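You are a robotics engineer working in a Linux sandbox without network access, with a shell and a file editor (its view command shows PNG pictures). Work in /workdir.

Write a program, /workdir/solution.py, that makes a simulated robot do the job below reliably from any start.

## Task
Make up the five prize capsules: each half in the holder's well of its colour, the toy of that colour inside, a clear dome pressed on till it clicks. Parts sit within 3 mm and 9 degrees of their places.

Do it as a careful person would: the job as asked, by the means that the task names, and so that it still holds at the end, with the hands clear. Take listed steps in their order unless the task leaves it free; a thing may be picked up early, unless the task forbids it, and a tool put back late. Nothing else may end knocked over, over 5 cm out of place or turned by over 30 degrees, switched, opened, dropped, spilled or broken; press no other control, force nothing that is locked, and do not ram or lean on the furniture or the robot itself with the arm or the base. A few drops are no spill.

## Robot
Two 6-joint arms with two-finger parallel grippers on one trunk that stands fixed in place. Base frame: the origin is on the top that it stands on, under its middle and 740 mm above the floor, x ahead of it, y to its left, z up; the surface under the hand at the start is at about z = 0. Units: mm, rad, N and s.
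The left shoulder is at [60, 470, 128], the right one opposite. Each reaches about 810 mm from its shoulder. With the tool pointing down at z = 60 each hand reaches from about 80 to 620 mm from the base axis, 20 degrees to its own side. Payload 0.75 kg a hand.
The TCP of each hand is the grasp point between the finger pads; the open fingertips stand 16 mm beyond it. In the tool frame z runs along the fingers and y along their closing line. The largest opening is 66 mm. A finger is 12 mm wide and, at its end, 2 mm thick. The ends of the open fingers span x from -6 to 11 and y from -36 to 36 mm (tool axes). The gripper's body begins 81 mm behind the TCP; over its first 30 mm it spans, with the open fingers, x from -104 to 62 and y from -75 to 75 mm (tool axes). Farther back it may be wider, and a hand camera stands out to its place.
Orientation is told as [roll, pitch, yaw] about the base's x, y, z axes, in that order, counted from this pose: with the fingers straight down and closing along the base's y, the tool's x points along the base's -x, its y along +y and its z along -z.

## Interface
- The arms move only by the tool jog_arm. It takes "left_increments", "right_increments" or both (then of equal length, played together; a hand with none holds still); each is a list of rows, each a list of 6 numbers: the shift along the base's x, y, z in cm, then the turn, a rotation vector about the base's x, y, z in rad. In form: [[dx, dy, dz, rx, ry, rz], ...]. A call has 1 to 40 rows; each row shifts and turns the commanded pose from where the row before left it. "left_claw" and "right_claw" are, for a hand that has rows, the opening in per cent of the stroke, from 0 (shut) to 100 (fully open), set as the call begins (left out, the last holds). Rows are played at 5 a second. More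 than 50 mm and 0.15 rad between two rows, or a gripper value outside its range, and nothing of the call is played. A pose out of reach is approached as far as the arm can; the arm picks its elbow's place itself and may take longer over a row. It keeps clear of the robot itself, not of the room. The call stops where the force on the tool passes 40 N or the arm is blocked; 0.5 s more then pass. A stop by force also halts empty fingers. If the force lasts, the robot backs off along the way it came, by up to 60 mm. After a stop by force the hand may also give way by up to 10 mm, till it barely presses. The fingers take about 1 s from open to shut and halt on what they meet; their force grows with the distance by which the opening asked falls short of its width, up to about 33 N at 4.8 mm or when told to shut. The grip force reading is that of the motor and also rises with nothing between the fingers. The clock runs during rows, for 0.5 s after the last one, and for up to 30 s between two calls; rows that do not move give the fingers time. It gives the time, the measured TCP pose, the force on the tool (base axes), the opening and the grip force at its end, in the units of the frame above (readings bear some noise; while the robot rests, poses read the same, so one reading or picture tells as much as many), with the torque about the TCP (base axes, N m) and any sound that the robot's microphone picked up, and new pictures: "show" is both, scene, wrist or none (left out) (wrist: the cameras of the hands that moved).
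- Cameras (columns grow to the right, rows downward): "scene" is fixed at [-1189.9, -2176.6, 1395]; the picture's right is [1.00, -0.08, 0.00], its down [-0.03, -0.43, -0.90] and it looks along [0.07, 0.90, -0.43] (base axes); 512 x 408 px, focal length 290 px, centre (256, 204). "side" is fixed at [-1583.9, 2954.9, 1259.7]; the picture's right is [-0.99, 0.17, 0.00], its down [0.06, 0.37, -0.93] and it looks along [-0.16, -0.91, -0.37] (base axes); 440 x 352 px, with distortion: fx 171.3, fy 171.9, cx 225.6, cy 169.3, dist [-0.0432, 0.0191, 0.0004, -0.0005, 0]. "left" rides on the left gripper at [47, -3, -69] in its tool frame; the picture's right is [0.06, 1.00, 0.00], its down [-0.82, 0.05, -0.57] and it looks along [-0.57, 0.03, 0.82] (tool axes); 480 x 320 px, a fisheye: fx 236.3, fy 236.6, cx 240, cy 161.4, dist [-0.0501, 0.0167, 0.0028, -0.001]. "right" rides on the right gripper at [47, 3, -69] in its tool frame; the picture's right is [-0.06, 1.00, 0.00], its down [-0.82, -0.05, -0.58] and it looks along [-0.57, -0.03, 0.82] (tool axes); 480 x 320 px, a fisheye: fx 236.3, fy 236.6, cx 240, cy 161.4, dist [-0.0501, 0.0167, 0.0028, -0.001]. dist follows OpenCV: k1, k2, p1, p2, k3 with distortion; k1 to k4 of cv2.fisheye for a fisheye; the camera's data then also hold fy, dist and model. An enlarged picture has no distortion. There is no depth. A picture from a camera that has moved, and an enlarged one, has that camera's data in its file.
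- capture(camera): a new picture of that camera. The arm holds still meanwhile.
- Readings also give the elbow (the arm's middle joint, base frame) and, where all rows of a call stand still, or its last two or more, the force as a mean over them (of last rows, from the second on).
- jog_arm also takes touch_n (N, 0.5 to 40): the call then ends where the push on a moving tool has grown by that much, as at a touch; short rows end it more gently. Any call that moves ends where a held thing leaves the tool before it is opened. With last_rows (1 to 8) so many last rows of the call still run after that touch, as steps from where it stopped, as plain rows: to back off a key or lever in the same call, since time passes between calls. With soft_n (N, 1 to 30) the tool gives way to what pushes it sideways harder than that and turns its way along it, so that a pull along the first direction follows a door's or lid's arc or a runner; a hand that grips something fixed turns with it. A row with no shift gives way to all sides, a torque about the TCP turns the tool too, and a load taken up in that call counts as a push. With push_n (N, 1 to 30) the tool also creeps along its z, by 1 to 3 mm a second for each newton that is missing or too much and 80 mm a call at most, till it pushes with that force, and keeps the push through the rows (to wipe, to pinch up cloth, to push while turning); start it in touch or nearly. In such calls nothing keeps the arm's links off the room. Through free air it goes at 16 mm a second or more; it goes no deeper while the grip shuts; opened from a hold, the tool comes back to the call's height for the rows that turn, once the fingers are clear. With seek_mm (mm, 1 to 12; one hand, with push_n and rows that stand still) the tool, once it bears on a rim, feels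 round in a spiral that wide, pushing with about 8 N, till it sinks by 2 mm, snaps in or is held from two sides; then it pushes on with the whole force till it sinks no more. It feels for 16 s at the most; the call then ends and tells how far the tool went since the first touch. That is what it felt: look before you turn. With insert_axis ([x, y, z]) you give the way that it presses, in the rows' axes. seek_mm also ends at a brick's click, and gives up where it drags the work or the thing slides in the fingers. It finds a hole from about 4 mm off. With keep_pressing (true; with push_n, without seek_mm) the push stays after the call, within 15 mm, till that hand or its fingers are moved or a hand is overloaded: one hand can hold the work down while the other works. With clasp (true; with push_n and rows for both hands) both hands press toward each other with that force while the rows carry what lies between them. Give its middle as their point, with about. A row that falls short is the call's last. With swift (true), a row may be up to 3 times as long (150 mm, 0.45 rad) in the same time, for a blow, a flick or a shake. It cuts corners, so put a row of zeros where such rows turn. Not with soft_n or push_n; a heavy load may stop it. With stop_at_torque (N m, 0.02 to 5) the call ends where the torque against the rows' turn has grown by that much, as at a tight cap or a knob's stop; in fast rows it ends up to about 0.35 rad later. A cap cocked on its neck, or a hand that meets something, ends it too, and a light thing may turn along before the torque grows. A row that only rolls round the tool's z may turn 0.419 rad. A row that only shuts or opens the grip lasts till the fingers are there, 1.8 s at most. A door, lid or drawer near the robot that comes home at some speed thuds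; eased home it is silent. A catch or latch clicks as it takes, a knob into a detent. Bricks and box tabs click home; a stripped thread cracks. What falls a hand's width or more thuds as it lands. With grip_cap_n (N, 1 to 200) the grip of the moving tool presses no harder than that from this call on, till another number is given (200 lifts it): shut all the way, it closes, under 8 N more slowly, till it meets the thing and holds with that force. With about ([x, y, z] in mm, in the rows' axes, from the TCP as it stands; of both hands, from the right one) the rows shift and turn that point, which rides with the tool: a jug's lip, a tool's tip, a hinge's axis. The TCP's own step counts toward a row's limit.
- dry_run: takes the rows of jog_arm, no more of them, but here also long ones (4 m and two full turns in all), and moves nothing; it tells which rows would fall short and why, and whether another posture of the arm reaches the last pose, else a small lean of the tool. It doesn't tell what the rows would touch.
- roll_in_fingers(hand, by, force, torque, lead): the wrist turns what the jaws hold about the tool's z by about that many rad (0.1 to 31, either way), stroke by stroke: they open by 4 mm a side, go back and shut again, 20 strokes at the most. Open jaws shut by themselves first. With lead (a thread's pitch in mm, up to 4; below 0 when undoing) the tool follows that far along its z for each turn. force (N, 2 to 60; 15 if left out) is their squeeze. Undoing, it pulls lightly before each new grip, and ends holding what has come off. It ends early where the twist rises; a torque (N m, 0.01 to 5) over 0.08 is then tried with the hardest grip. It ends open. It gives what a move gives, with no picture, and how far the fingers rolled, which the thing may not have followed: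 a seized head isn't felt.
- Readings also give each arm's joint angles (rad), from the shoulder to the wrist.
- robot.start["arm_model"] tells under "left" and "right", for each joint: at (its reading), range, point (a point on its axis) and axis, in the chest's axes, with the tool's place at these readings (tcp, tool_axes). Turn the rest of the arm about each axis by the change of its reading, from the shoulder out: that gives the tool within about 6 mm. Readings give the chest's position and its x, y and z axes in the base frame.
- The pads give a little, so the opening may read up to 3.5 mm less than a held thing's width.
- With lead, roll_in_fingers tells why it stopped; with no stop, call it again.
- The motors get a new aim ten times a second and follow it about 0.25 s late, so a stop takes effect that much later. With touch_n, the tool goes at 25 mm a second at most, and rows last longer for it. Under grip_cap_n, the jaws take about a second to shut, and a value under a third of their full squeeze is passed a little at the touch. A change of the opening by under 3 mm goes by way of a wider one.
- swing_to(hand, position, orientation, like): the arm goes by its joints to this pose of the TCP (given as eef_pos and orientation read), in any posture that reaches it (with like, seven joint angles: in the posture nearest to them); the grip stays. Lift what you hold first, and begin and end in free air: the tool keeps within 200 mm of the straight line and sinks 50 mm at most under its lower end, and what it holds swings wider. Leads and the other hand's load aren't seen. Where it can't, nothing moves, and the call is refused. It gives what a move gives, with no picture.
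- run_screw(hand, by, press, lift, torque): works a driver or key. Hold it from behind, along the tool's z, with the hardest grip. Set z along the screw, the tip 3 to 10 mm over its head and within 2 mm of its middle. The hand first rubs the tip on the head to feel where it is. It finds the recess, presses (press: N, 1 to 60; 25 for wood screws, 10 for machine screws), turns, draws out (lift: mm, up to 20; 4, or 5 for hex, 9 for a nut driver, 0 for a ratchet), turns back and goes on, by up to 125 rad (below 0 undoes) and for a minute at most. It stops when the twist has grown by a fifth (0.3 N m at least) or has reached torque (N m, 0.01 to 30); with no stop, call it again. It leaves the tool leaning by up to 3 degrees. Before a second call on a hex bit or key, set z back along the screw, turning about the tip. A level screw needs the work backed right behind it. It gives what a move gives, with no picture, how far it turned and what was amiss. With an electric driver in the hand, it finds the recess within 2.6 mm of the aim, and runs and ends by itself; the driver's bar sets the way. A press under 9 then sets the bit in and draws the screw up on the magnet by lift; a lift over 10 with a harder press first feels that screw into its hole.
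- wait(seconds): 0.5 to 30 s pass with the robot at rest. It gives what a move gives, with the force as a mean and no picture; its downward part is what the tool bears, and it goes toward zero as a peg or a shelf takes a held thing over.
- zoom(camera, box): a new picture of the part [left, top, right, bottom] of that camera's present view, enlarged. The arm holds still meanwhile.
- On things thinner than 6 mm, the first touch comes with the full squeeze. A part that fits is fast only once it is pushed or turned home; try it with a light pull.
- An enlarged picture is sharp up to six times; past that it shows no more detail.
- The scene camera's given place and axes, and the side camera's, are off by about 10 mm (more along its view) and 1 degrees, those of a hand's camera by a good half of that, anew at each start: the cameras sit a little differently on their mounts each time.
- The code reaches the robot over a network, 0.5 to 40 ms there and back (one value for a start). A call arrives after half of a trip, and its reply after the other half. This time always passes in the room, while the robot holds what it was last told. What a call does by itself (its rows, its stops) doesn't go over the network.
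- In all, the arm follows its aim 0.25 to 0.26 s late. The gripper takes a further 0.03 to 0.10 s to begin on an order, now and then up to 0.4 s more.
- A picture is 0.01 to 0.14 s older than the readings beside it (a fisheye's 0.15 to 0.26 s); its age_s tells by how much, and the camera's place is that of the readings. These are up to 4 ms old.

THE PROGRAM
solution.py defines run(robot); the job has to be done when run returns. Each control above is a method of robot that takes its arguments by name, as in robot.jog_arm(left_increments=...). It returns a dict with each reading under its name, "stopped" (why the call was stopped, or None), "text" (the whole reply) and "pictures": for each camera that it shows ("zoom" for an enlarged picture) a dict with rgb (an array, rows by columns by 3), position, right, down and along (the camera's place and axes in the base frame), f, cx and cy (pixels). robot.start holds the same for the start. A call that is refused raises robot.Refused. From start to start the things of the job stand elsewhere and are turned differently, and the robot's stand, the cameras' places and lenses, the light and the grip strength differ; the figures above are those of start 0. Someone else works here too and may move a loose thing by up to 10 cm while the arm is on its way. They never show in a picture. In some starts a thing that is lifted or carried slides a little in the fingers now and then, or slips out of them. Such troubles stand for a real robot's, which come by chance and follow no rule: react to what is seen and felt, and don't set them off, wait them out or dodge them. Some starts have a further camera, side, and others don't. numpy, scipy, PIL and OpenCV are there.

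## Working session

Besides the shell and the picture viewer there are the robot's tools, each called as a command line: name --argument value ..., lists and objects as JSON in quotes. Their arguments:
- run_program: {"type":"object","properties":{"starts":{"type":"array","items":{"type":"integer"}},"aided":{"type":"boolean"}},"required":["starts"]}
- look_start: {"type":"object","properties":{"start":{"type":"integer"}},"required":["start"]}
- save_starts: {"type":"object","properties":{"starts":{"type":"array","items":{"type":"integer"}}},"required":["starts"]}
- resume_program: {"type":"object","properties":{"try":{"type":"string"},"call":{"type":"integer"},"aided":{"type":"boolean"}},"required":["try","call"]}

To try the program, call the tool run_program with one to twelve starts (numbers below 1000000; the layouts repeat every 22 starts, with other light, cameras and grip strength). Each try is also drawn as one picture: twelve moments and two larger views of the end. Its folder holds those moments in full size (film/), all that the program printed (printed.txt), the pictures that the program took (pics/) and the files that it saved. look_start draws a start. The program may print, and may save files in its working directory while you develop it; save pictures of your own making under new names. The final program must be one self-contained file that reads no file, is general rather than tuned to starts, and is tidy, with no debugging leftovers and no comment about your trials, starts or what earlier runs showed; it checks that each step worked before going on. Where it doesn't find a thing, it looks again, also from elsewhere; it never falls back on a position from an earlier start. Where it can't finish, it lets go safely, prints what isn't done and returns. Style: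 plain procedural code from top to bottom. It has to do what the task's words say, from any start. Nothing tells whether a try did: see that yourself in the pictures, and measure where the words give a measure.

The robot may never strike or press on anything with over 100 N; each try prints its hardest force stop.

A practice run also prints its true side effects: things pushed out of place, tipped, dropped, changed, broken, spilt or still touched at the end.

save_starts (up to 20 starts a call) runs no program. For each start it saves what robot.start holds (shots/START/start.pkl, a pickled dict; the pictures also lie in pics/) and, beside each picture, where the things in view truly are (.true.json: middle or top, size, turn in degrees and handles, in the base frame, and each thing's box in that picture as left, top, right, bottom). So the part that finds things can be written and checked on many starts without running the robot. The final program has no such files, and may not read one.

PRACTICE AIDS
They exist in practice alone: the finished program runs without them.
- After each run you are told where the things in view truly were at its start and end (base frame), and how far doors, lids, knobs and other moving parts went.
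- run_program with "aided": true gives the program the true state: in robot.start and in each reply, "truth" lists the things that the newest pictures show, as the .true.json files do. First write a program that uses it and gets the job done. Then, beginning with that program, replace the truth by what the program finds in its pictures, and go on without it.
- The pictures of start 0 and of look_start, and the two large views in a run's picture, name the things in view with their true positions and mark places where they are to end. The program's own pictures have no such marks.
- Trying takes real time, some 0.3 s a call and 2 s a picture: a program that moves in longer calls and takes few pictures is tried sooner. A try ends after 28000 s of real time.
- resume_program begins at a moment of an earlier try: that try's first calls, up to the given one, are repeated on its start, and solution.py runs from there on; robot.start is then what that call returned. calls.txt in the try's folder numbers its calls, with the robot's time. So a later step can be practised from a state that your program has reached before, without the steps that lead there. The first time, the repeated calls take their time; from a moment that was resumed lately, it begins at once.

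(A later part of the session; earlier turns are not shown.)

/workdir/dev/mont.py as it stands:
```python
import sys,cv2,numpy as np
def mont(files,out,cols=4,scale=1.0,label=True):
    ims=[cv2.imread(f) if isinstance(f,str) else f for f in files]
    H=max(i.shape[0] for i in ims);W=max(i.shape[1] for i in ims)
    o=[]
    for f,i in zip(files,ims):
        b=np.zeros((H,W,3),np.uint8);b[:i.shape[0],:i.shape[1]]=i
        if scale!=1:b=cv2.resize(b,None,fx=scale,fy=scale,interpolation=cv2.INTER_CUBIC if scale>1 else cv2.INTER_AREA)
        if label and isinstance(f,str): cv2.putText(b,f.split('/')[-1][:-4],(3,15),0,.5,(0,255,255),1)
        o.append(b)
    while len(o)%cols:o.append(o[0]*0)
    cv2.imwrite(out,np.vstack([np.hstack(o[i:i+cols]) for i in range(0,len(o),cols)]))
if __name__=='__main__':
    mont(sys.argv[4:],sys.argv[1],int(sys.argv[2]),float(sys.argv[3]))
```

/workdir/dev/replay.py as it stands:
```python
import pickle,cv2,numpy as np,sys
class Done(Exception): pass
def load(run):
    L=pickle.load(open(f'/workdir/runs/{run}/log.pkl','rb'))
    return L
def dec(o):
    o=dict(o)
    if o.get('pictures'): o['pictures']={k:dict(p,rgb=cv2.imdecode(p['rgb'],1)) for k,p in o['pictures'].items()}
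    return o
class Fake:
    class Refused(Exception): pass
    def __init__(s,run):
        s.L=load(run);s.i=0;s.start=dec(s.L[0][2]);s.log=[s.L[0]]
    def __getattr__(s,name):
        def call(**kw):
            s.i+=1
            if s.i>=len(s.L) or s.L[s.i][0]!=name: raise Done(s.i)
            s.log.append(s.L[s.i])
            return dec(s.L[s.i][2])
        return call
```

```bash
cd /workdir/dev && cat src/80_job.py src/90_rec.py lib.py
```

```text
# ---------------------------------------------------------------- finding and gripping

def known_part(world, kind, well):
    """The loose part that this well needs next, or None. Domes and open capsules are paired from left to right."""
    if kind != "dome":
        return next((part for part in world["parts"]
                     if part["kind"] == kind and part["colour"] == world["order"][well]), None)
    bare = [other for other in range(5) if "dome" not in world["wells"][other]]
    bare.sort(key=lambda other: carry(world["holder"], well_in_holder(other))[1])
    domes = sorted((part for part in world["parts"] if part["kind"] == kind), key=lambda part: -part["score"])
    domes = sorted(domes[:len(bare)], key=lambda part: part["place"][1])
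    return domes[bare.index(well) * len(domes) // len(bare)] if domes else None


def nearest_arm(world, place):
    return min(world["arms"], key=lambda arm: np.linalg.norm((arm["shoulder"] - place)[:2]))


def look_round(robot, world, place, twist=0.0, height=170.0):
    """A wide view from above a place, entered in the list of parts."""
    arm = nearest_arm(world, place)
    pose = hand_pose(place * [1, 1, 0] + UP * height, bearing(arm, place) + twist)
    travel(robot, world, arm, drawn_back(world, arm, pose), rest=3, gap=OPEN_GAP)
    view = take_view(robot, arm)
    note_parts(world, view)
    return view


def search(robot, world, kind, well):
    """The part that a well needs next; if it is not known, look all over the table for it."""
    spots = [(x, y) for y in range(375, -376, -150) for x in ((130, 300, 470) if y % 300 == 75 else (470, 300, 130))]
    for x, y in [(None, None)] + spots:
        if x is not None:
            look_round(robot, world, np.array([x, y, 0.0]))
        part = known_part(world, kind, well)
        if part:
            return part
    raise Trouble("it was not found")


def measure_part(robot, arm, part, play):
    """Find a part on the table within play of its noted place, and note where it is. Tells whether it is there."""
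    kind, place = part["kind"], part["place"]
    view = view_of(robot, arm, place + UP * 13, PART_SIZE[kind][0] + 12 + play)
    if kind == "toy":
        outline = toy_outline(view, part["colour"], place)
        if outline is None:
            return False
        part.update(outline=outline, place=middle_of(outline, 0.0), doubt=100.0)
        return True
    pose, score = fit_round(view, SHAPES[kind], frame(np.eye(3), place), [0, 0, 0, play, play, 1.6])
    if score < LEAST_SCORE[kind] or (kind == "half" and colour_share(
            view, part["colour"], carry(pose, circle(24) * 21 + UP * 30)) < 0.5):
        return False
    part.update(place=pose[:3, 3] * [1, 1, 0], doubt=100.0, score=0.2)
    return True


def backed_off(pose, distance):
    return shifted(pose, -pose[:3, 2] * distance)


def grip_part(robot, world, part, seat):
    """Measure a loose part from close by and take it. Gives the arm and whether it can seat the part itself."""
    kind = part["kind"]
    plan = plan_grip(world, part, seat, world["arms"])
    arm = plan["arm"]
    if plan["cost"] == np.inf:
        forget(world, part)
        raise Trouble("it is out of reach")
    look = backed_off(holding(part["place"], plan["yaw"], plan["hold"]), 70 - GRIP_HEIGHT[kind])
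    if kind == "toy":
        look = shifted(look, (part["place"] - (look @ arm["mount"])[:3, 3]) * [1, 1, 0])
    travel(robot, world, arm, drawn_back(world, arm, look), rest=3, gap=OPEN_GAP)
    expected = part["place"]
    note_parts(world, take_view(robot, arm))
    if np.linalg.norm(part["place"] - expected) > 25:
        raise Trouble("it has been moved")
    if not measure_part(robot, arm, part, 12.0):
        forget(world, part)
        look_round(robot, world, expected)
        raise Trouble("it is not where it was seen")

    plan = plan_grip(world, part, seat, [arm])
    if plan["cost"] == np.inf:
        raise Trouble("it is out of this hand's reach")
    if kind == "toy":
        part["place"] = middle_of(part["outline"], plan["yaw"])
    place = part["place"]
    grip = holding(place, plan["yaw"], plan["hold"])
    travel(robot, world, arm, backed_off(grip, 42 - GRIP_HEIGHT[kind]), gap=open_gap(kind))
    move(robot, arm, backed_off(grip, 38 - GRIP_HEIGHT[kind]), stride=6.0)
    move(robot, arm, grip, stride=7.0)
    settle(robot, arm, grip, 1.0, 3)
    jog(robot, arm, [[0.0] * 6])
    if not measure_part(robot, arm, part, 5.0) or np.linalg.norm(part["place"] - place) > (6 if kind == "toy" else 3):
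        move(robot, arm, backed_off(grip, 50), stride=12.0)
        raise Trouble("it is not between the fingers")

    bias = middle_of(part["outline"], plan["yaw"]) - place if kind == "toy" else np.zeros(3)
    set_gap(robot, arm, 0.0, grip_cap_n=GRIP_FORCE)
    if not (9 < arm["gap"] < 34 if kind == "toy" else 43 < arm["gap"] < 52):
        set_gap(robot, arm, open_gap(kind))
        move(robot, arm, backed_off(grip, 50), stride=12.0)
        raise Trouble("the fingers missed it")
    hold = inverse(tool_pose(arm)) @ frame(turn(UP * plan["yaw"]), part["place"] - bias)
    hold[1, 3] = 0.0
    arm["held"] = {"kind": kind, "colour": part["colour"], "hold": hold, "gap": arm["gap"],
                   "bias": bias @ turn(UP * plan["yaw"])}
    forget(world, part)
    move(robot, arm, shifted(tool_pose(arm), UP * 16), stride=6.0, rest=0)
    return arm, plan["direct"] and not (kind == "toy" and arm["gap"] > 24)


def measure_held(robot, arm):
    """See how the part sits in the fingers now."""
    held, tool = arm["held"], tool_pose(arm)
    guess, kind = tool @ held["hold"], held["kind"]
    view = view_of(robot, arm, carry(guess, UP * 13), PART_SIZE[kind][0] + 20)
    if kind == "toy":
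        outline = toy_outline(view, held["colour"], guess[:3, 3])
        if outline is not None:
            seen = carry(inverse(guess), middle_of(outline, np.arctan2(guess[1, 0], guess[0, 0]))) - held["bias"]
            held["hold"] = held["hold"] @ frame(np.eye(3), [np.clip(seen[0], -10, 10), 0, 0])
        return outline is not None
    pose, score = fit_round(view, SHAPES[kind], guess, [0, 1.6, 0, 1.6, 0.8, 1.6], tool[:3, :3])
    far_pose, far_score = fit_round(view, SHAPES[kind], guess, [1.6, 13, 0, 10, 0.8, 10], tool[:3, :3])
    if far_score > score + 0.06:
        pose, score = far_pose, far_score
    if score >= LEAST_SCORE[kind]:
        held["hold"] = inverse(tool) @ pose
    return score >= LEAST_SCORE[kind]


def let_go(robot, arm, gap, rise):
    """Open the fingers and draw them straight up."""
    arm["held"] = None
    set_gap(robot, arm, gap)
    move(robot, arm, within_reach(arm, shifted(tool_pose(arm), UP * 22)), stride=6.0, rest=0)
    move(robot, arm, within_reach(arm, shifted(tool_pose(arm), UP * (rise - 22))), stride=15.0, rest=3)


def put_down(robot, world, arm):
    """Stand the held part on a free place of the table."""
    held = arm["held"]
    place, yaw = free_spot(world, arm, held)
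    travel(robot, world, arm, holding(place + UP * 16, yaw, held["hold"]), rest=3)
    measure_held(robot, arm)
    move(robot, arm, holding(place + UP * 8, yaw, held["hold"]), stride=5.0)
    settle(robot, arm, holding(place + UP * 0.5, yaw, held["hold"]), 1.0, 2)
    let_go(robot, arm, open_gap(held["kind"]), 50.0)
    world["parts"].append({"kind": held["kind"], "colour": held["colour"], "place": place, "doubt": 300.0, "score": 0.2})


# ---------------------------------------------------------------- seating

def seat_of(world, kind, well):
    return carry(world["holder"], well_in_holder(well, SEAT[kind]))


def see_holder(robot, world, arm):
    """The holder's pose as this hand sees it from here, or None."""
    view, to_holder = take_view(robot, arm), inverse(world["holder"])
    posts = [(*well_in_holder(well)[:2], 26.5, HOLDER_SIZE[2], capsule_top(world, well) + 1)
             for well in range(5) if world["wells"][well]]
    if arm["held"]:
        x, y, z = (to_holder @ view["tool"] @ arm["held"]["hold"])[:3, 3]
        radius, height = PART_SIZE[arm["held"]["kind"]]
        posts.append((x, y, radius + 3, z - 2, z + height + 2))
    guess = inverse(view["camera"]) @ world["holder"]
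    pose, count, _ = fit_holder(view, world["order"], guess, posts, (8, 4, 2), 400.0)
    return view["camera"] @ pose if count >= 60 else None


def find_holder_again(robot, world, arm):
    """Look for the holder from higher up, and note where it stands now."""
    middle = carry(world["holder"], UP * 170)
    across = np.arctan2(world["holder"][1, 1], world["holder"][0, 1])
    across += np.pi * (abs(wrap(across - bearing(arm, middle))) > np.pi / 2)
    for back, twist in ((0, 0.0), (-70, 0.0), (70, 0.0), (0, 0.7), (0, -0.7)):
        pose = hand_pose(middle + turn(UP * across) @ [40 + back, 0, 0], across + twist)
        travel(robot, world, arm, drawn_back(world, arm, pose), rest=3)
        view = take_view(robot, arm)
        guess = guess_holder(view, world["order"], 8.0)
        pose, count, _ = (None, 0, None) if guess is None else fit_holder(
            view, world["order"], guess, (), (12, 7, 4, 2))
        if count >= 70:
            pose = view["camera"] @ pose
            world["holder"] = flat_frame(*pose[:2, 3], np.arctan2(pose[1, 0], pose[0, 0]))
            return
    raise Trouble("the holder was not found again")


def line_up(robot, world, arm, well):
    """Bring the held part beside its well and measure both. Gives the seat and the yaw to set it in with."""
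    held = arm["held"]
    for attempt in range(4):
        seat = seat_of(world, held["kind"], well)
        cost, yaw = best_yaw(world, arm, seat, held["hold"], held["gap"] + 8)
        if cost == np.inf:
            raise Trouble("its well is out of this hand's reach")
        height = max(capsule_top(world, other) for other in range(5)) + 12 + 8 * attempt
        aside = turn(UP * yaw) @ [0, 65, 0] * (-1) ** attempt
        aside *= 1 if (turn(UP * yaw)[:, 1] @ (arm["shoulder"] - seat)) > 0 else -1
        pose = holding(seat * [1, 1, 0] + aside + UP * height, yaw, held["hold"])
        travel(robot, world, arm, drawn_back(world, arm, pose), rest=3)
        seen, holder = measure_held(robot, arm), see_holder(robot, world, arm)
        if holder is None and attempt % 2:
            find_holder_again(robot, world, arm)
        elif seen and holder is not None:
            seat = carry(holder, well_in_holder(well, SEAT[held["kind"]]))
            move(robot, arm, within_reach(arm, holding(seat * [1, 1, 0] + UP * height, yaw, held["hold"])), 20.0, 0)
            return seat, yaw
    raise Trouble("it could not be lined up with its well")


def lower_to(robot, arm, place, yaw):
    """Lower the held part to just this place, correcting its course on the way."""
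    goal = holding(place, yaw, arm["held"]["hold"])
    for above in (9.0, 4.0):
        move(robot, arm, shifted(goal, UP * above), stride=8.0)
    settle(robot, arm, goal, 0.7)


def held_height(arm):
    return (tool_pose(arm) @ arm["held"]["hold"])[2, 3]


def press_down(robot, arm, place, yaw, force):
    """Move the held part toward a place below it until it meets this much resistance."""
    move(robot, arm, holding(place, yaw, arm["held"]["hold"]), stride=2.0, touch_n=force)


def seat_half(robot, arm, seat, yaw):
    lower_to(robot, arm, seat + UP * 18, yaw)
    press_down(robot, arm, seat, yaw, 7.0)
    if held_height(arm) > seat[2] + 7:
        return False
    let_go(robot, arm, 57.0, 60.0)
    return True


def seat_toy(robot, arm, seat, yaw):
    """Let the toy go as deep in the half as the opening fingers fit."""
    held = arm["held"]
    gap = held["gap"] + 4.5
    fingers = carry(inverse(held["hold"]), finger_points(gap, np.arange(0, 30, 0.5)))
    fits = fingers[np.linalg.norm(fingers[:, :2], axis=1) > MOUTH_RADIUS - 1, 2].min()
    mouth = seat + UP * (MOUTH_HEIGHT - SEAT["toy"])
    place = mouth - UP * min(fits - 0.5, MOUTH_HEIGHT - SEAT["toy"])
    lower_to(robot, arm, mouth + UP * 2, yaw)
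    press_down(robot, arm, place, yaw, 7.0)
    if held_height(arm) > max(place[2] + 4, mouth[2] - 6):
        return False
    settle(robot, arm, holding(place, yaw, held["hold"]), 1.0, 2)
    let_go(robot, arm, gap, 50.0)
    return True


def seat_dome(robot, arm, seat, yaw):
    """Press the dome onto the half's neck until it clicks."""
    lower_to(robot, arm, seat + UP * 8, yaw)
    arm["heard"] = ""
    for force in (8.0, 13.0):
        press_down(robot, arm, seat - UP * 2.5 * force, yaw, force)
        if clicked(arm):
            settle(robot, arm, holding(seat, yaw, arm["held"]["hold"]), 1.0, 1)
            let_go(robot, arm, 57.0, 55.0)
            return True
        if held_height(arm) > seat[2] + 5:
            break
    return False


def clicked(arm):
    return "snap" in arm["heard"] or "click" in arm["heard"]


def is_seated(robot, arm, kind, seat):
    """Whether a picture from above shows the part in its seat."""
    view = view_of(robot, arm, seat + UP * 18, 42.0)
    if kind == "toy":
        inside = project(view, (seat + UP * 10 + circle(24)[:, None] * np.linspace(0, 11, 12)[:, None]))
        return np.nanmean(sample(edge_maps(view).max(0), inside)) > 0.0
    return fit_round(view, SHAPES[kind], frame(np.eye(3), seat), [1.6, 1.6, 0, 2, 2, 1.6])[1] >= LEAST_SCORE[kind]


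def fit_part(robot, world, kind, well):
    """One attempt to fetch the part that a well needs next and to seat it. Tells whether it is in place."""
    part = search(robot, world, kind, well)
    arm, direct = grip_part(robot, world, part, seat_of(world, kind, well))
    for _ in range(3 if direct else 0):
        seat, yaw = line_up(robot, world, arm, well)
        if {"half": seat_half, "toy": seat_toy, "dome": seat_dome}[kind](robot, arm, seat, yaw):
            return is_seated(robot, arm, kind, seat)
        move(robot, arm, within_reach(arm, shifted(tool_pose(arm), UP * 25)), stride=6.0)
    put_down(robot, world, arm)
    return False


# ---------------------------------------------------------------- the job

def set_up(robot, arms):
    """Calibrate both hands and map the table."""
    views = []
    for arm in arms:
        park(robot, arm)
    for arm in arms:
        own = survey(robot, arm)
        park(robot, arm)
        know_camera(arm, own)
        views += own
    order = find_order(robot, arms, views)
    world = {"arms": arms, "order": order, "holder": calibrate_on_holder(robot, arms, order),
             "parts": [], "wells": [[] for _ in order], "fixed": [(0.0, 0.0, 50.0, 150.0)]}
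    for arm in arms:
        world["fixed"] += [(*arm["shoulder"][:2], 105.0, 22.0), (*arm["shoulder"][:2], 65.0, 150.0)]
    for view in views:
        note_parts(world, place_view(view))
    world["tall"] = map_tall_things(world, views)
    return world


def run(robot):
    arms = [make_arm(robot.start, hand) for hand in HANDS]
    world = set_up(robot, arms)
    for kind in STEPS:
        for well in range(5):
            for attempt in range(6):
                if len(world["wells"][well]) != STEPS.index(kind):
                    break
                try:
                    if fit_part(robot, world, kind, well):
                        world["wells"][well].append(kind)
                except Trouble as trouble:
                    print(world["order"][well], kind, trouble)
                    for arm in arms:
                        if arm["held"]:
                            put_down(robot, world, arm)
                    if "not found" in str(trouble):
                        break
    for arm in arms:
        park(robot, arm)
    print(world["wells"])


# ================= development recorder =================
import pickle as _pickle, time as _time, sys as _sys, traceback as _tb
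class _Rec:
    def __init__(s, robot):
        s._r = robot; s.start = robot.start; s.Refused = robot.Refused; s.log = []
        s._add('start', {}, robot.start)
    def _add(s, name, kw, o):
        o2 = dict(o)
        if o.get('pictures'):
            o2['pictures'] = {k: dict(p, rgb=cv2.imencode('.png', p['rgb'], [cv2.IMWRITE_PNG_COMPRESSION, 1])[1]) for k, p in o['pictures'].items()}
        s.log.append((name, kw, o2))
        if o.get('stopped') or o.get('heard'): dbg('   !', str(o.get('stopped'))[:130], '| heard', o.get('heard'))
    def __getattr__(s, name):
        def call(**kw):
            o = getattr(s._r, name)(**kw); s._add(name, kw, o); return o
        return call
_DBG = []
_REC = [None]
_SNAP = []
def _fmt(x):
    if isinstance(x, np.ndarray):
        if x.shape == (4, 4): return 'P' + _fmt(x[:3, 3]) + 'tilt%.1f' % np.degrees(np.arccos(min(1, abs(x[2, 2]))))
        return np.array2string(x, precision=1, suppress_small=True, max_line_width=200, separator=',').replace(' ', '') if x.size < 13 else 'arr%s' % (x.shape,)
    if isinstance(x, (float, np.floating)): return '%.2f' % x
    if isinstance(x, dict):
        if 'shoulder' in x: return x['name']
        if 'wells' in x or 'rgb' in x or 'profile' in x: return ''
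        return '{' + ' '.join('%s=%s' % (k, _fmt(v)) for k, v in x.items() if k != 'outline') + '}'
    if isinstance(x, (list, tuple)): return '(' + ' '.join(_fmt(v) for v in x) + ')'
    if hasattr(x, 'start'): return ''
    return str(x)
def _n(): return len(_REC[0].log) - 1 if _REC[0] else 0
def dbg(*a): _DBG.append('[%d] %s' % (_n(), ' '.join(_fmt(x) for x in a)))
def _trace(name, before=None, after=None):
    f = globals()[name]
    def g(*a, **k):
        if before: dbg(name, *before(*a, **k))
        try: r = f(*a, **k)
        except Trouble as e:
            if before: dbg(name, 'TROUBLE', e)
            raise
        if after: dbg(name, '->', *after(r, *a, **k))
        return r
    globals()[name] = g
def _truth(place, name=''):
    for _, _, o in _REC[0].log[::-1]:
        if o.get('truth'): return [(t['name'][-4:], np.array(t['centre']), t['yaw'], t['tilt']) for t in o['truth'] if np.hypot(*(np.array(t['centre']) - place)[:2]) < 25 and 'holder' not in t['name']]
    return ''
def _set(r, *a):
    _SNAP.append([{k: arm[k] for k in ('offsets', 'mount', 'white', 'tips')} for arm in r['arms']])
    return [r['holder'], [np.degrees(arm['offsets']) for arm in r['arms']], [arm['mount'][:3, 3] for arm in r['arms']], [arm['white'] for arm in r['arms']], [len(arm['sightings']) for arm in r['arms']], calibrate(r['arms'])[1] if 0 else '',
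            '\n', [(p['kind'], p['colour'] or p['score'], p['place'][:2].round()) for p in r['parts']]]
_trace('set_up', after=_set)
_trace('fit_part', lambda r, w, k, well: ['=========', k, w['order'][well]], lambda r, *a: [r])
_trace('plan_grip', after=lambda r, w, p, *a: [p['place'], r['arm'], 'lean %.2f' % np.arccos(min(1, abs(r['hold'][2, 2]))), 'twist %.2f' % wrap(r['yaw'] - bearing(r['arm'], p['place'])), r['direct'], r['cost']])
_trace('fit_round', after=lambda r, v, s, g, *a: [r[1], r[0], 'd', (r[0] - g)[:3, 3]])
_trace('measure_part', after=lambda r, ro, arm, p, play: [r, p['place'], _truth(p['place'])])
_trace('grip_part', after=lambda r, *a: [r[0], r[1], r[0]['held']])
_trace('measure_held', after=lambda r, ro, arm: [r, arm['held']['hold']])
_trace('see_holder', after=lambda r, ro, w, arm: [r if r is None else (r - w['holder'])[:3, 3]])
_trace('lower_to', after=lambda r, ro, arm, place, yaw: [(tool_pose(arm) @ arm['held']['hold'])[:3, 3] - place])
_trace('press_down', after=lambda r, ro, arm, place, yaw, f: [f, tool_pose(arm) @ arm['held']['hold'], place])
_trace('is_seated', after=lambda r, ro, arm, kind, seat: [r, seat, _truth(seat)])
_trace('put_down', lambda *a: [])
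_trace('look_round', lambda r, w, p, *a: [p])
_trace('find_holder_again', lambda *a: [])
_run = run
def run(robot):
    r = _REC[0] = _Rec(robot); t0 = _time.time(); c0 = _time.process_time()
    try:
        _run(r)
    except Exception:
        dbg(_tb.format_exc()); raise
    finally:
        dbg('real', _time.time() - t0, 'cpu', _time.process_time() - c0)
        if type(robot).__name__ != 'Fake':
            _pickle.dump(r.log, open('log.pkl', 'wb')); _pickle.dump(_SNAP, open('cal.pkl', 'wb')); open('dbg.txt', 'w').write('\n'.join(_DBG) + '\n')
import glob,sys,numpy as np
for _f in sorted(glob.glob('/workdir/dev/src/[1-8]*.py')):
    exec(compile(open(_f).read(),_f,'exec'))
from replay import *
from mont import mont
def dbg(*a):
    print(' '.join(np.array2string(x, precision=2, suppress_small=True, max_line_width=200) if isinstance(x, np.ndarray) else ('%.2f' % x if isinstance(x, float) else str(x)) for x in a))
np.set_printoptions(precision=2,suppress=True,linewidth=200)
def log_view(L,i,arms):
    """view for zoom entry i of a recorder log"""
    hand=L[i][1]['camera']; arm=[a for a in arms if a['name']==hand][0]
    j=i
    while hand+'_eef_pos' not in L[j][2]: j-=1
    a=dict(arm); take_readings(a,L[j][2]); p=dec(L[i][2])['pictures']['zoom']
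    return place_view({"arm":arm,"joints":a["joints"],"gap":a["gap"],"rgb":p["rgb"],"f":p["f"],"centre":np.array([p["cx"],p["cy"]]),'truth':L[i][2].get('truth')})
def dots(o,uv,col=(0,0,0),r=8):
    for u in np.clip(uv,-3000,3000): cv2.circle(o,tuple(int(x) for x in (u*16).round()),r,col,-1,cv2.LINE_AA,4)
    return o
```

run_program --starts '[22]' --aided true

```text
start 22: the program ran to its end; ended at 965 s after 732 calls; force stops 5, the hardest at 42 N; side effects: pc cup green is still touched; picture: runs/008_start22/film.png
truly, at the start (base frame, mm): capsule holder middle [317.0, 51.0, 14.0], turned -91.0 degrees; capsule half middle [414.0, -278.0, 16.0], turned -11.0 degrees; toy car middle [476.0, 255.0, 9.0], turned -117.0 degrees; capsule half middle [442.0, -43.0, 16.0], turned 50.0 degrees; toy duck middle [259.0, -158.0, 11.0], turned 98.0 degrees; capsule half middle [490.0, 66.0, 16.0], turned -153.0 degrees; toy frog middle [409.0, 38.0, 9.0], turned -46.0 degrees; capsule half middle [300.0, 426.0, 16.0], turned -7.0 degrees; toy die middle [527.0, 149.0, 10.0], turned 111.0 degrees; capsule half middle [225.0, 303.0, 16.0], turned -10.0 degrees; toy pig middle [280.0, -208.0, 10.0], turned 96.0 degrees; capsule dome middle [319.0, -293.0, 13.0], turned 67.0 degrees; capsule dome middle [531.0, -104.0, 13.0], turned 146.0 degrees; capsule dome middle [495.0, -186.0, 13.0], turned -22.0 degrees; capsule dome middle [438.0, 458.0, 13.0], turned -170.0 degrees; capsule dome middle [474.0, 316.0, 13.0], turned -80.0 degrees
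truly, at the end (base frame, mm): capsule holder middle [317.0, 51.0, 14.0], turned -91.0 degrees; capsule half middle [319.0, 184.0, 28.0], turned 61.0 degrees; toy car middle [318.0, 184.0, 25.0], turned -47.0 degrees; capsule half middle [318.0, 117.0, 28.0], turned 68.0 degrees; toy duck middle [321.0, 117.0, 27.0], turned 126.0 degrees; capsule half middle [236.0, 475.0, 216.0], turned -102.0 degrees; capsule half middle [316.0, -14.0, 28.0], turned -58.0 degrees; toy die middle [527.0, 149.0, 10.0], turned 111.0 degrees; capsule half middle [315.0, -82.0, 28.0], turned -30.0 degrees; toy pig middle [314.0, -86.0, 26.0], turned 62.0 degrees; capsule dome middle [315.0, -82.0, 51.0], turned 90.0 degrees; capsule dome middle [134.0, 51.0, 13.0], turned -159.0 degrees; capsule dome middle [209.0, 2.0, 13.0], turned 18.0 degrees; capsule dome middle [401.0, 457.0, 13.0], turned -168.0 degrees; capsule dome middle [474.0, 316.0, 13.0], turned -80.0 degrees
blue toy it is not where it was seen
blue toy it is not where it was seen
blue toy it is not where it was seen
blue toy it is not where it was seen
blue toy it is not where it was seen
blue toy it is not where it was seen
red dome it is not between the fingers
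red dome it is not where it was seen
red dome it is not where it was seen
red dome it is not where it was seen
red dome it is not where it was seen
red dome it is not where it was seen
yellow dome it is not where it was seen
yellow dome it is not where it was seen
yellow dome it is not where it was seen
yellow dome it is not where it was seen
yellow dome it is not where it was seen
green dome it is not where it was seen
green dome it is not where it was seen
green dome it is not where it was seen
green dome it is not where it was seen
green dome it is not where it was seen
pink dome it is not where it was seen
[['half', 'toy'], ['half', 'toy'], ['half', 'toy'], ['half'], ['half', 'toy', 'dome']]
```

```bash
cd /workdir/runs/008_start22 && wc dbg.txt && cut -c1-260 dbg.txt | head -190
```

```text
  413  3227 25444 dbg.txt
[64] set_up -> P[322.8,47.6,0.]tilt0.0 ([-3.1,-0.7,0.2,7.9,-1.1,0.1] [-0.2,-0.1,-0.,-0.7,-0.7,2.4]) ([50.7,-6.5,-65.2] [52.6,4.4,-79.]) ([116.5,114.5,114.5] [139.5,121.5,112.5]) (7 7)  
 ((half pink [226.,296.]) (half blue [305.,423.]) (half green [498.,62.]) (toy green [411.,40.]) (dome 0.04 [165.,390.]) (dome 0.12 [444.,459.]) (toy blue [533.,146.]) (toy red [479.,254.]) (dome 0.11 [480.,315.]) (half yellow [448.,-45.]) (half red [418.,-277
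[64] fit_part ========= half red
[64] plan_grip -> [417.6,-276.7,0.] right lean 0.00 twist 0.00 False 8.00
[67] fit_round -> 0.77 P[418.,-280.6,-0.6]tilt0.0 d [-2.2,-0.4,-0.6]
[67] measure_part -> True [418.,-280.6,-0.] ((half [414.,-278.,16.] -11.00 0))
[67] plan_grip -> [418.,-280.6,-0.] right lean 0.00 twist 0.00 False 8.00
[75] fit_round -> 0.76 P[418.2,-280.6,0.]tilt0.0 d [0.2,0.,0.]
[75] measure_part -> True [418.2,-280.6,0.] ((half [414.,-278.,16.] -11.00 0))
[77] grip_part -> right False {kind=half colour=red hold=P[2.3,0.,33.9]tilt0.2 gap=47.70 bias=[0.,0.,0.]}
[77] put_down
[81] fit_round -> 0.59 P[190.3,-26.2,13.2]tilt0.4 d [0.1,0.5,-0.4]
[81] fit_round -> 0.60 P[189.9,-26.1,13.2]tilt1.1 d [-0.2,0.6,-0.4]
[81] measure_held -> True P[1.8,-0.,34.3]tilt0.2
[87] fit_part -> False
[87] fit_part ========= half red
[87] plan_grip -> [190.,-25.,0.] left lean 0.00 twist 0.00 True 0.00
[92] fit_round -> 0.75 P[190.8,-27.4,-1.]tilt0.0 d [-0.8,1.6,-1.]
[92] measure_part -> True [190.8,-27.4,-0.] ((half [184.,-23.,16.] 35.00 0))
[92] plan_grip -> [190.8,-27.4,-0.] left lean 0.00 twist 0.00 True 0.00
[99] fit_round -> 0.73 P[191.2,-27.6,-1.]tilt0.0 d [0.4,-0.2,-1.]
[99] measure_part -> True [191.2,-27.6,-0.] ((half [184.,-23.,16.] 35.00 0))
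[101] grip_part -> left True {kind=half colour=red hold=P[2.6,0.,34.3]tilt0.1 gap=47.40 bias=[0.,0.,0.]}
[105] fit_round -> 0.58 P[277.9,137.4,39.1]tilt0.6 d [0.4,0.5,-0.6]
[105] fit_round -> 0.58 P[277.9,137.4,39.1]tilt0.6 d [0.3,0.4,-0.6]
[105] measure_held -> True P[2.7,0.6,34.9]tilt0.5
[106] see_holder -> [-0.5,-0.2,0.7]
[114] lower_to -> [0.3,0.3,0.1]
[115] press_down -> 7.00 P[326.,180.4,13.6]tilt0.1 [325.,179.4,12.6]
[119] fit_round -> 0.63 P[325.6,180.6,11.4]tilt0.9 d [0.6,1.2,-1.2]
[119] is_seated -> True [325.,179.4,12.6] ((half [320.,183.,28.] 62.00 0))
[119] fit_part -> True
[119] fit_part ========= half yellow
[119] plan_grip -> [447.9,-44.9,0.] right lean 0.35 twist 0.00 True 7.70
[124] fit_round -> 0.67 P[447.3,-45.5,-0.6]tilt0.0 d [-2.2,-1.4,-0.6]
[124] measure_part -> True [447.3,-45.5,-0.] ((half [442.,-43.,16.] 50.00 0))
[124] plan_grip -> [447.3,-45.5,-0.] right lean 0.35 twist 0.00 True 7.70
[132] fit_round -> 0.65 P[447.1,-45.7,0.]tilt0.0 d [-0.2,-0.2,0.]
[132] measure_part -> True [447.1,-45.7,0.] ((half [442.,-43.,16.] 50.00 0))
[134] grip_part -> right True {kind=half colour=yellow hold=P[8.8,0.,32.4]tilt19.8 gap=48.10 bias=[0.,0.,0.]}
[137] fit_round -> 0.49 P[265.2,144.8,64.1]tilt2.3 d [0.8,1.7,-0.2]
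[137] fit_round -> 0.51 P[265.8,145.9,63.5]tilt2.7 d [1.4,2.8,-0.9]
[137] measure_held -> True P[7.2,-0.,33.3]tilt18.4
[138] see_holder -> [0.1,0.1,-0.3]
[147] lower_to -> [0.4,0.1,1.6]
[148]    ! stopped in row 11 (right hand): the force on the tool changed by as much as was asked; the commanded pose now lies on the row's li | heard None
[148] press_down -> 7.00 P[325.2,115.1,13.]tilt0.6 [324.4,113.7,11.6]
[152] fit_round -> 0.63 P[324.2,114.5,10.6]tilt0.5 d [-0.2,0.7,-1.]
[152] is_seated -> True [324.4,113.7,11.6] ((half [318.,117.,28.] 68.00 0))
[152] fit_part -> True
[152] fit_part ========= half green
[152] plan_grip -> [497.9,62.3,0.] left lean 0.14 twist 0.00 True 1.90
[157] fit_round -> 0.73 P[497.2,63.9,0.2]tilt0.0 d [-2.6,2.,0.2]
[157] measure_part -> True [497.2,63.9,0.] ((half [490.,66.,16.] -153.00 0))
[157] plan_grip -> [497.2,63.9,0.] left lean 0.14 twist 0.00 True 1.90
[165] fit_round -> 0.67 P[496.8,64.3,0.8]tilt0.0 d [-0.4,0.4,0.8]
[165] measure_part -> True [496.8,64.3,0.] ((half [490.,66.,16.] -153.00 0))
[167] grip_part -> left True {kind=half colour=green hold=P[5.,0.,31.2]tilt8.0 gap=47.70 bias=[0.,0.,0.]}
[170] fit_round -> 0.51 P[380.4,79.7,68.5]tilt2.0 d [1.3,-0.9,-0.]
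[170] fit_round -> 0.52 P[380.4,79.9,68.4]tilt1.9 d [1.2,-0.7,-0.]
[170] measure_held -> True P[3.6,0.6,31.4]tilt7.0
[171] see_holder -> [0.,0.9,0.]
[180] lower_to -> [-0.1,1.6,1.]
[181] press_down -> 7.00 P[323.5,48.7,16.1]tilt0.5 [322.8,48.5,12.]
[185] fit_round -> 0.60 P[323.6,47.7,10.6]tilt0.0 d [0.8,-0.8,-1.4]
[185] is_seated -> True [322.8,48.5,12.] ((half [317.,51.,28.] -169.00 0))
[185] fit_part -> True
[185] fit_part ========= half blue
[185] plan_grip -> [304.7,422.7,0.] left lean 0.00 twist 0.00 True 0.00
[188] fit_round -> 0.75 P[303.7,423.3,1.]tilt0.0 d [-2.,-0.2,1.]
[188] measure_part -> True [303.7,423.3,0.] ((half [300.,426.,16.] -7.00 0))
[188] plan_grip -> [303.7,423.3,0.] left lean 0.00 twist 0.00 True 0.00
[193] fit_round -> 0.75 P[304.1,423.9,1.6]tilt0.0 d [0.4,0.6,1.6]
[193] measure_part -> True [304.1,423.9,0.] ((half [300.,426.,16.] -7.00 0))
[195] grip_part -> left True {kind=half colour=blue hold=P[1.1,0.,31.2]tilt0.2 gap=48.10 bias=[0.,0.,0.]}
[198] fit_round -> 0.55 P[382.1,14.4,47.4]tilt0.7 d [0.6,0.1,1.2]
[198] fit_round -> 0.56 P[382.1,14.4,47.4]tilt0.7 d [0.6,0.1,1.2]
[198] measure_held -> True P[0.9,0.6,30.]tilt0.2
[199] see_holder -> [1.3,0.9,0.4]
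[208] lower_to -> [0.2,0.8,-1.3]
[209] press_down -> 7.00 P[322.4,-17.,14.9]tilt0.3 [322.3,-17.4,12.4]
[213] fit_round -> 0.57 P[322.6,-18.,11.2]tilt1.0 d [0.3,-0.6,-1.2]
[213] is_seated -> True [322.3,-17.4,12.4] ((half [316.,-14.,28.] -58.00 0))
[213] fit_part -> True
[213] fit_part ========= half pink
[213] plan_grip -> [226.5,296.4,0.] left lean 0.21 twist 0.00 True 3.44
[216] fit_round -> 0.77 P[229.7,299.1,-0.2]tilt0.0 d [-1.2,0.6,-0.2]
[216] measure_part -> True [229.7,299.1,-0.] ((half [225.,303.,16.] -10.00 0))
[216] plan_grip -> [229.7,299.1,-0.] left lean 0.21 twist 0.00 True 3.44
[224] fit_round -> 0.65 P[229.7,299.5,0.4]tilt0.0 d [0.,0.4,0.4]
[224] measure_part -> True [229.7,299.5,0.] ((half [225.,303.,16.] -10.00 0))
[226] grip_part -> left True {kind=half colour=pink hold=P[5.6,0.,33.2]tilt11.8 gap=48.10 bias=[0.,0.,0.]}
[228] fit_round -> 0.47 P[264.8,-110.4,45.1]tilt1.0 d [1.6,-1.5,-0.7]
[228] fit_round -> 0.50 P[264.1,-108.6,46.]tilt0.9 d [0.9,0.2,0.2]
[228] measure_held -> True P[3.7,0.8,34.2]tilt10.5
[229] see_holder -> [3.2,-0.9,-1.]
[238] lower_to -> [-1.8,1.1,-3.1]
[239] press_down -> 7.00 P[322.1,-86.3,17.8]tilt0.2 [322.9,-85.2,11.]
[243] fit_round -> 0.63 P[321.1,-84.5,11.]tilt1.0 d [-1.8,0.7,0.]
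[243] is_seated -> True [322.9,-85.2,11.] ((half [314.,-81.,28.] -29.00 0))
[243] fit_part -> True
[243] fit_part ========= toy red
[243] plan_grip -> [479.3,254.1,0.] left lean 0.00 twist -0.60 True 0.61
[246] measure_part -> True [481.3,253.5,0.] (( car [476.,255.,9.] -117.00 0))
[246] plan_grip -> [481.3,253.5,0.] left lean 0.00 twist -1.56 True 0.79
[254] measure_part -> True [481.2,252.9,0.] (( car [476.,255.,9.] -117.00 0))
[256] grip_part -> left True {kind=toy colour=red hold=P[3.4,0.,21.2]tilt0.2 gap=15.20 bias=[0.6,0.2,0.]}
[259] measure_held -> True P[13.4,0.,21.2]tilt0.2
[260] see_holder -> None
[262] measure_held -> True P[3.4,0.,21.2]tilt0.2
[263] see_holder -> [-1.3,1.,0.8]
[272] lower_to -> [0.7,0.9,-0.7]
[273] press_down -> 7.00 P[324.1,180.9,29.4]tilt0.1 [324.1,180.6,28.6]
[277] is_seated -> True [324.1,180.6,15.3] ((half [319.,184.,28.] 61.00 0) ( car [318.,184.,25.] -47.00 0))
[277] fit_part -> True
[277] fit_part ========= toy yellow
[277] plan_grip -> [263.5,-160.9,0.] right lean 0.00 twist 0.40 False 8.60
[282] measure_part -> True [263.,-160.6,0.] ((duck [259.,-158.,11.] 98.00 0))
[282] plan_grip -> [263.,-160.6,0.] right lean 0.00 twist 0.66 False 8.62
[287] measure_part -> True [263.6,-159.,0.] ((duck [259.,-158.,11.] 98.00 0))
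[289] grip_part -> right False {kind=toy colour=yellow hold=P[2.1,0.,20.9]tilt0.3 gap=17.00 bias=[1.7,-0.5,0.]}
[289] put_down
[291] measure_held -> True P[1.9,-0.,20.9]tilt0.3
[297] fit_part -> False
[297] fit_part ========= toy yellow
[297] plan_grip -> [190.,-25.,0.] left lean 0.00 twist 0.00 True 0.20
[302] measure_part -> True [191.6,-26.4,0.] ((duck [185.,-23.,11.] 77.00 0))
[302] plan_grip -> [191.6,-26.4,0.] left lean 0.00 twist -0.78 True 1.43
[308] measure_part -> True [192.,-28.,0.] ((duck [185.,-23.,11.] 77.00 0))
[310] grip_part -> left True {kind=toy colour=yellow hold=P[2.1,0.,20.3]tilt0.2 gap=16.60 bias=[1.7,-0.3,0.]}
[313] measure_held -> True P[1.6,-0.,20.3]tilt0.2
[314] see_holder -> [0.1,-0.3,-0.6]
[319] lower_to -> [0.4,0.6,-0.1]
[320] press_down -> 7.00 P[324.,114.8,29.7]tilt0.2 [324.2,113.3,31.1]
[326] is_seated -> True [324.2,113.3,13.9] ((half [318.,117.,28.] 68.00 0) (duck [321.,117.,27.] 126.00 0))
[326] fit_part -> True
[326] fit_part ========= toy green
[326] plan_grip -> [416.,41.5,0.] left lean 0.00 twist 0.00 True 0.20
[329] measure_part -> True [414.4,38.,0.] ((frog [409.,38.,9.] -46.00 0))
[329] plan_grip -> [414.4,38.,0.] left lean 0.00 twist 1.44 True 0.92
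[336] measure_part -> True [412.1,34.1,0.] ((frog [409.,38.,9.] -46.00 0))
[338] grip_part -> left True {kind=toy colour=green hold=P[2.,0.,19.9]tilt0.2 gap=22.60 bias=[-2.5,-0.7,0.]}
[341] measure_held -> True P[2.2,-0.,19.9]tilt0.2
[342] see_holder -> [0.6,-0.7,-0.5]
[351] lower_to -> [0.2,-1.2,1.1]
[352] press_down -> 7.00 P[322.4,48.6,35.9]tilt0.1 [323.4,47.,36.1]
[358] is_seated -> True [323.4,47.,14.] ((half [319.,50.,76.] -167.00 0) (frog [321.,49.,73.] -150.00 0))
[358] fit_part -> True
[358] fit_part ========= toy blue
[358] plan_grip -> [532.3,146.,0.] left lean 0.00 twist -0.20 True 0.25
[361] measure_part -> False [532.3,146.,0.] ((half [522.,151.,59.] -143.00 0) (frog [525.,150.,56.] -125.00 0) ( die [527.,149.,10.] 111.00 0))
[361] look_round [532.3,146.,0.]
[363] fit_part TROUBLE it is not where it was seen
[363] fit_part ========= toy blue
[363] look_round [130.,375.,0.]
[365] look_round [300.,375.,0.]
[367] look_round [470.,375.,0.]
[369] look_round [470.,225.,0.]
[371] look_round [300.,225.,0.]
[373] look_round [130.,225.,0.]
[375] look_round [130.,75.,0.]
[377] look_round [300.,75.,0.]
[379] plan_grip -> [530.9,143.8,0.] left lean 0.00 twist -0.20 True 0.25
[382] measure_part -> False [530.9,143.8,0.] ((half [516.,147.,54.] -144.00 2) (frog [520.,145.,50.] -126.00 2) ( die [527.,149.,10.] 111.00 0))
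[382] look_round [530.9,143.8,0.]
[384] fit_part TROUBLE it is not where it was seen
[384] fit_part ========= toy blue
[384] look_round [130.,375.,0.]
[386] look_round [300.,375.,0.]
[388] look_round [470.,375.,0.]
[390] look_round [470.,225.,0.]
[392] look_round [300.,225.,0.]
[394] look_round [130.,225.,0.]
[396] look_round [130.,75.,0.]
[398] look_round [300.,75.,0.]
[400] plan_grip -> [530.9,144.2,0.] left lean 0.00 twist -0.20 True 0.25
[403] measure_part -> False [530.9,144.2,0.] ((half [517.,145.,50.] -145.00 1) (frog [521.,144.,47.] -127.00 1) ( die [527.,149.,10.] 111.00 0))
[403] look_round [530.9,144.2,0.]
[405] fit_part TROUBLE it is not where it was seen
[405] fit_part ========= toy blue
[405] look_round [130.,375.,0.]
[407] look_round [300.,375.,0.]
[409] look_round [470.,375.,0.]
[411] look_round [470.,225.,0.]
[413] look_round [300.,225.,0.]
[415] look_round [130.,225.,0.]
[417] look_round [130.,75.,0.]
[419] look_round [300.,75.,0.]
[421] plan_grip -> [530.1,143.6,0.] left lean 0.00 twist -0.20 True 0.25
[424] measure_part -> False [530.1,143.6,0.] ((half [519.,145.,53.] -145.00 1) (frog [523.,143.,50.] -126.00 1) ( die [527.,149.,10.] 111.00 0))
```

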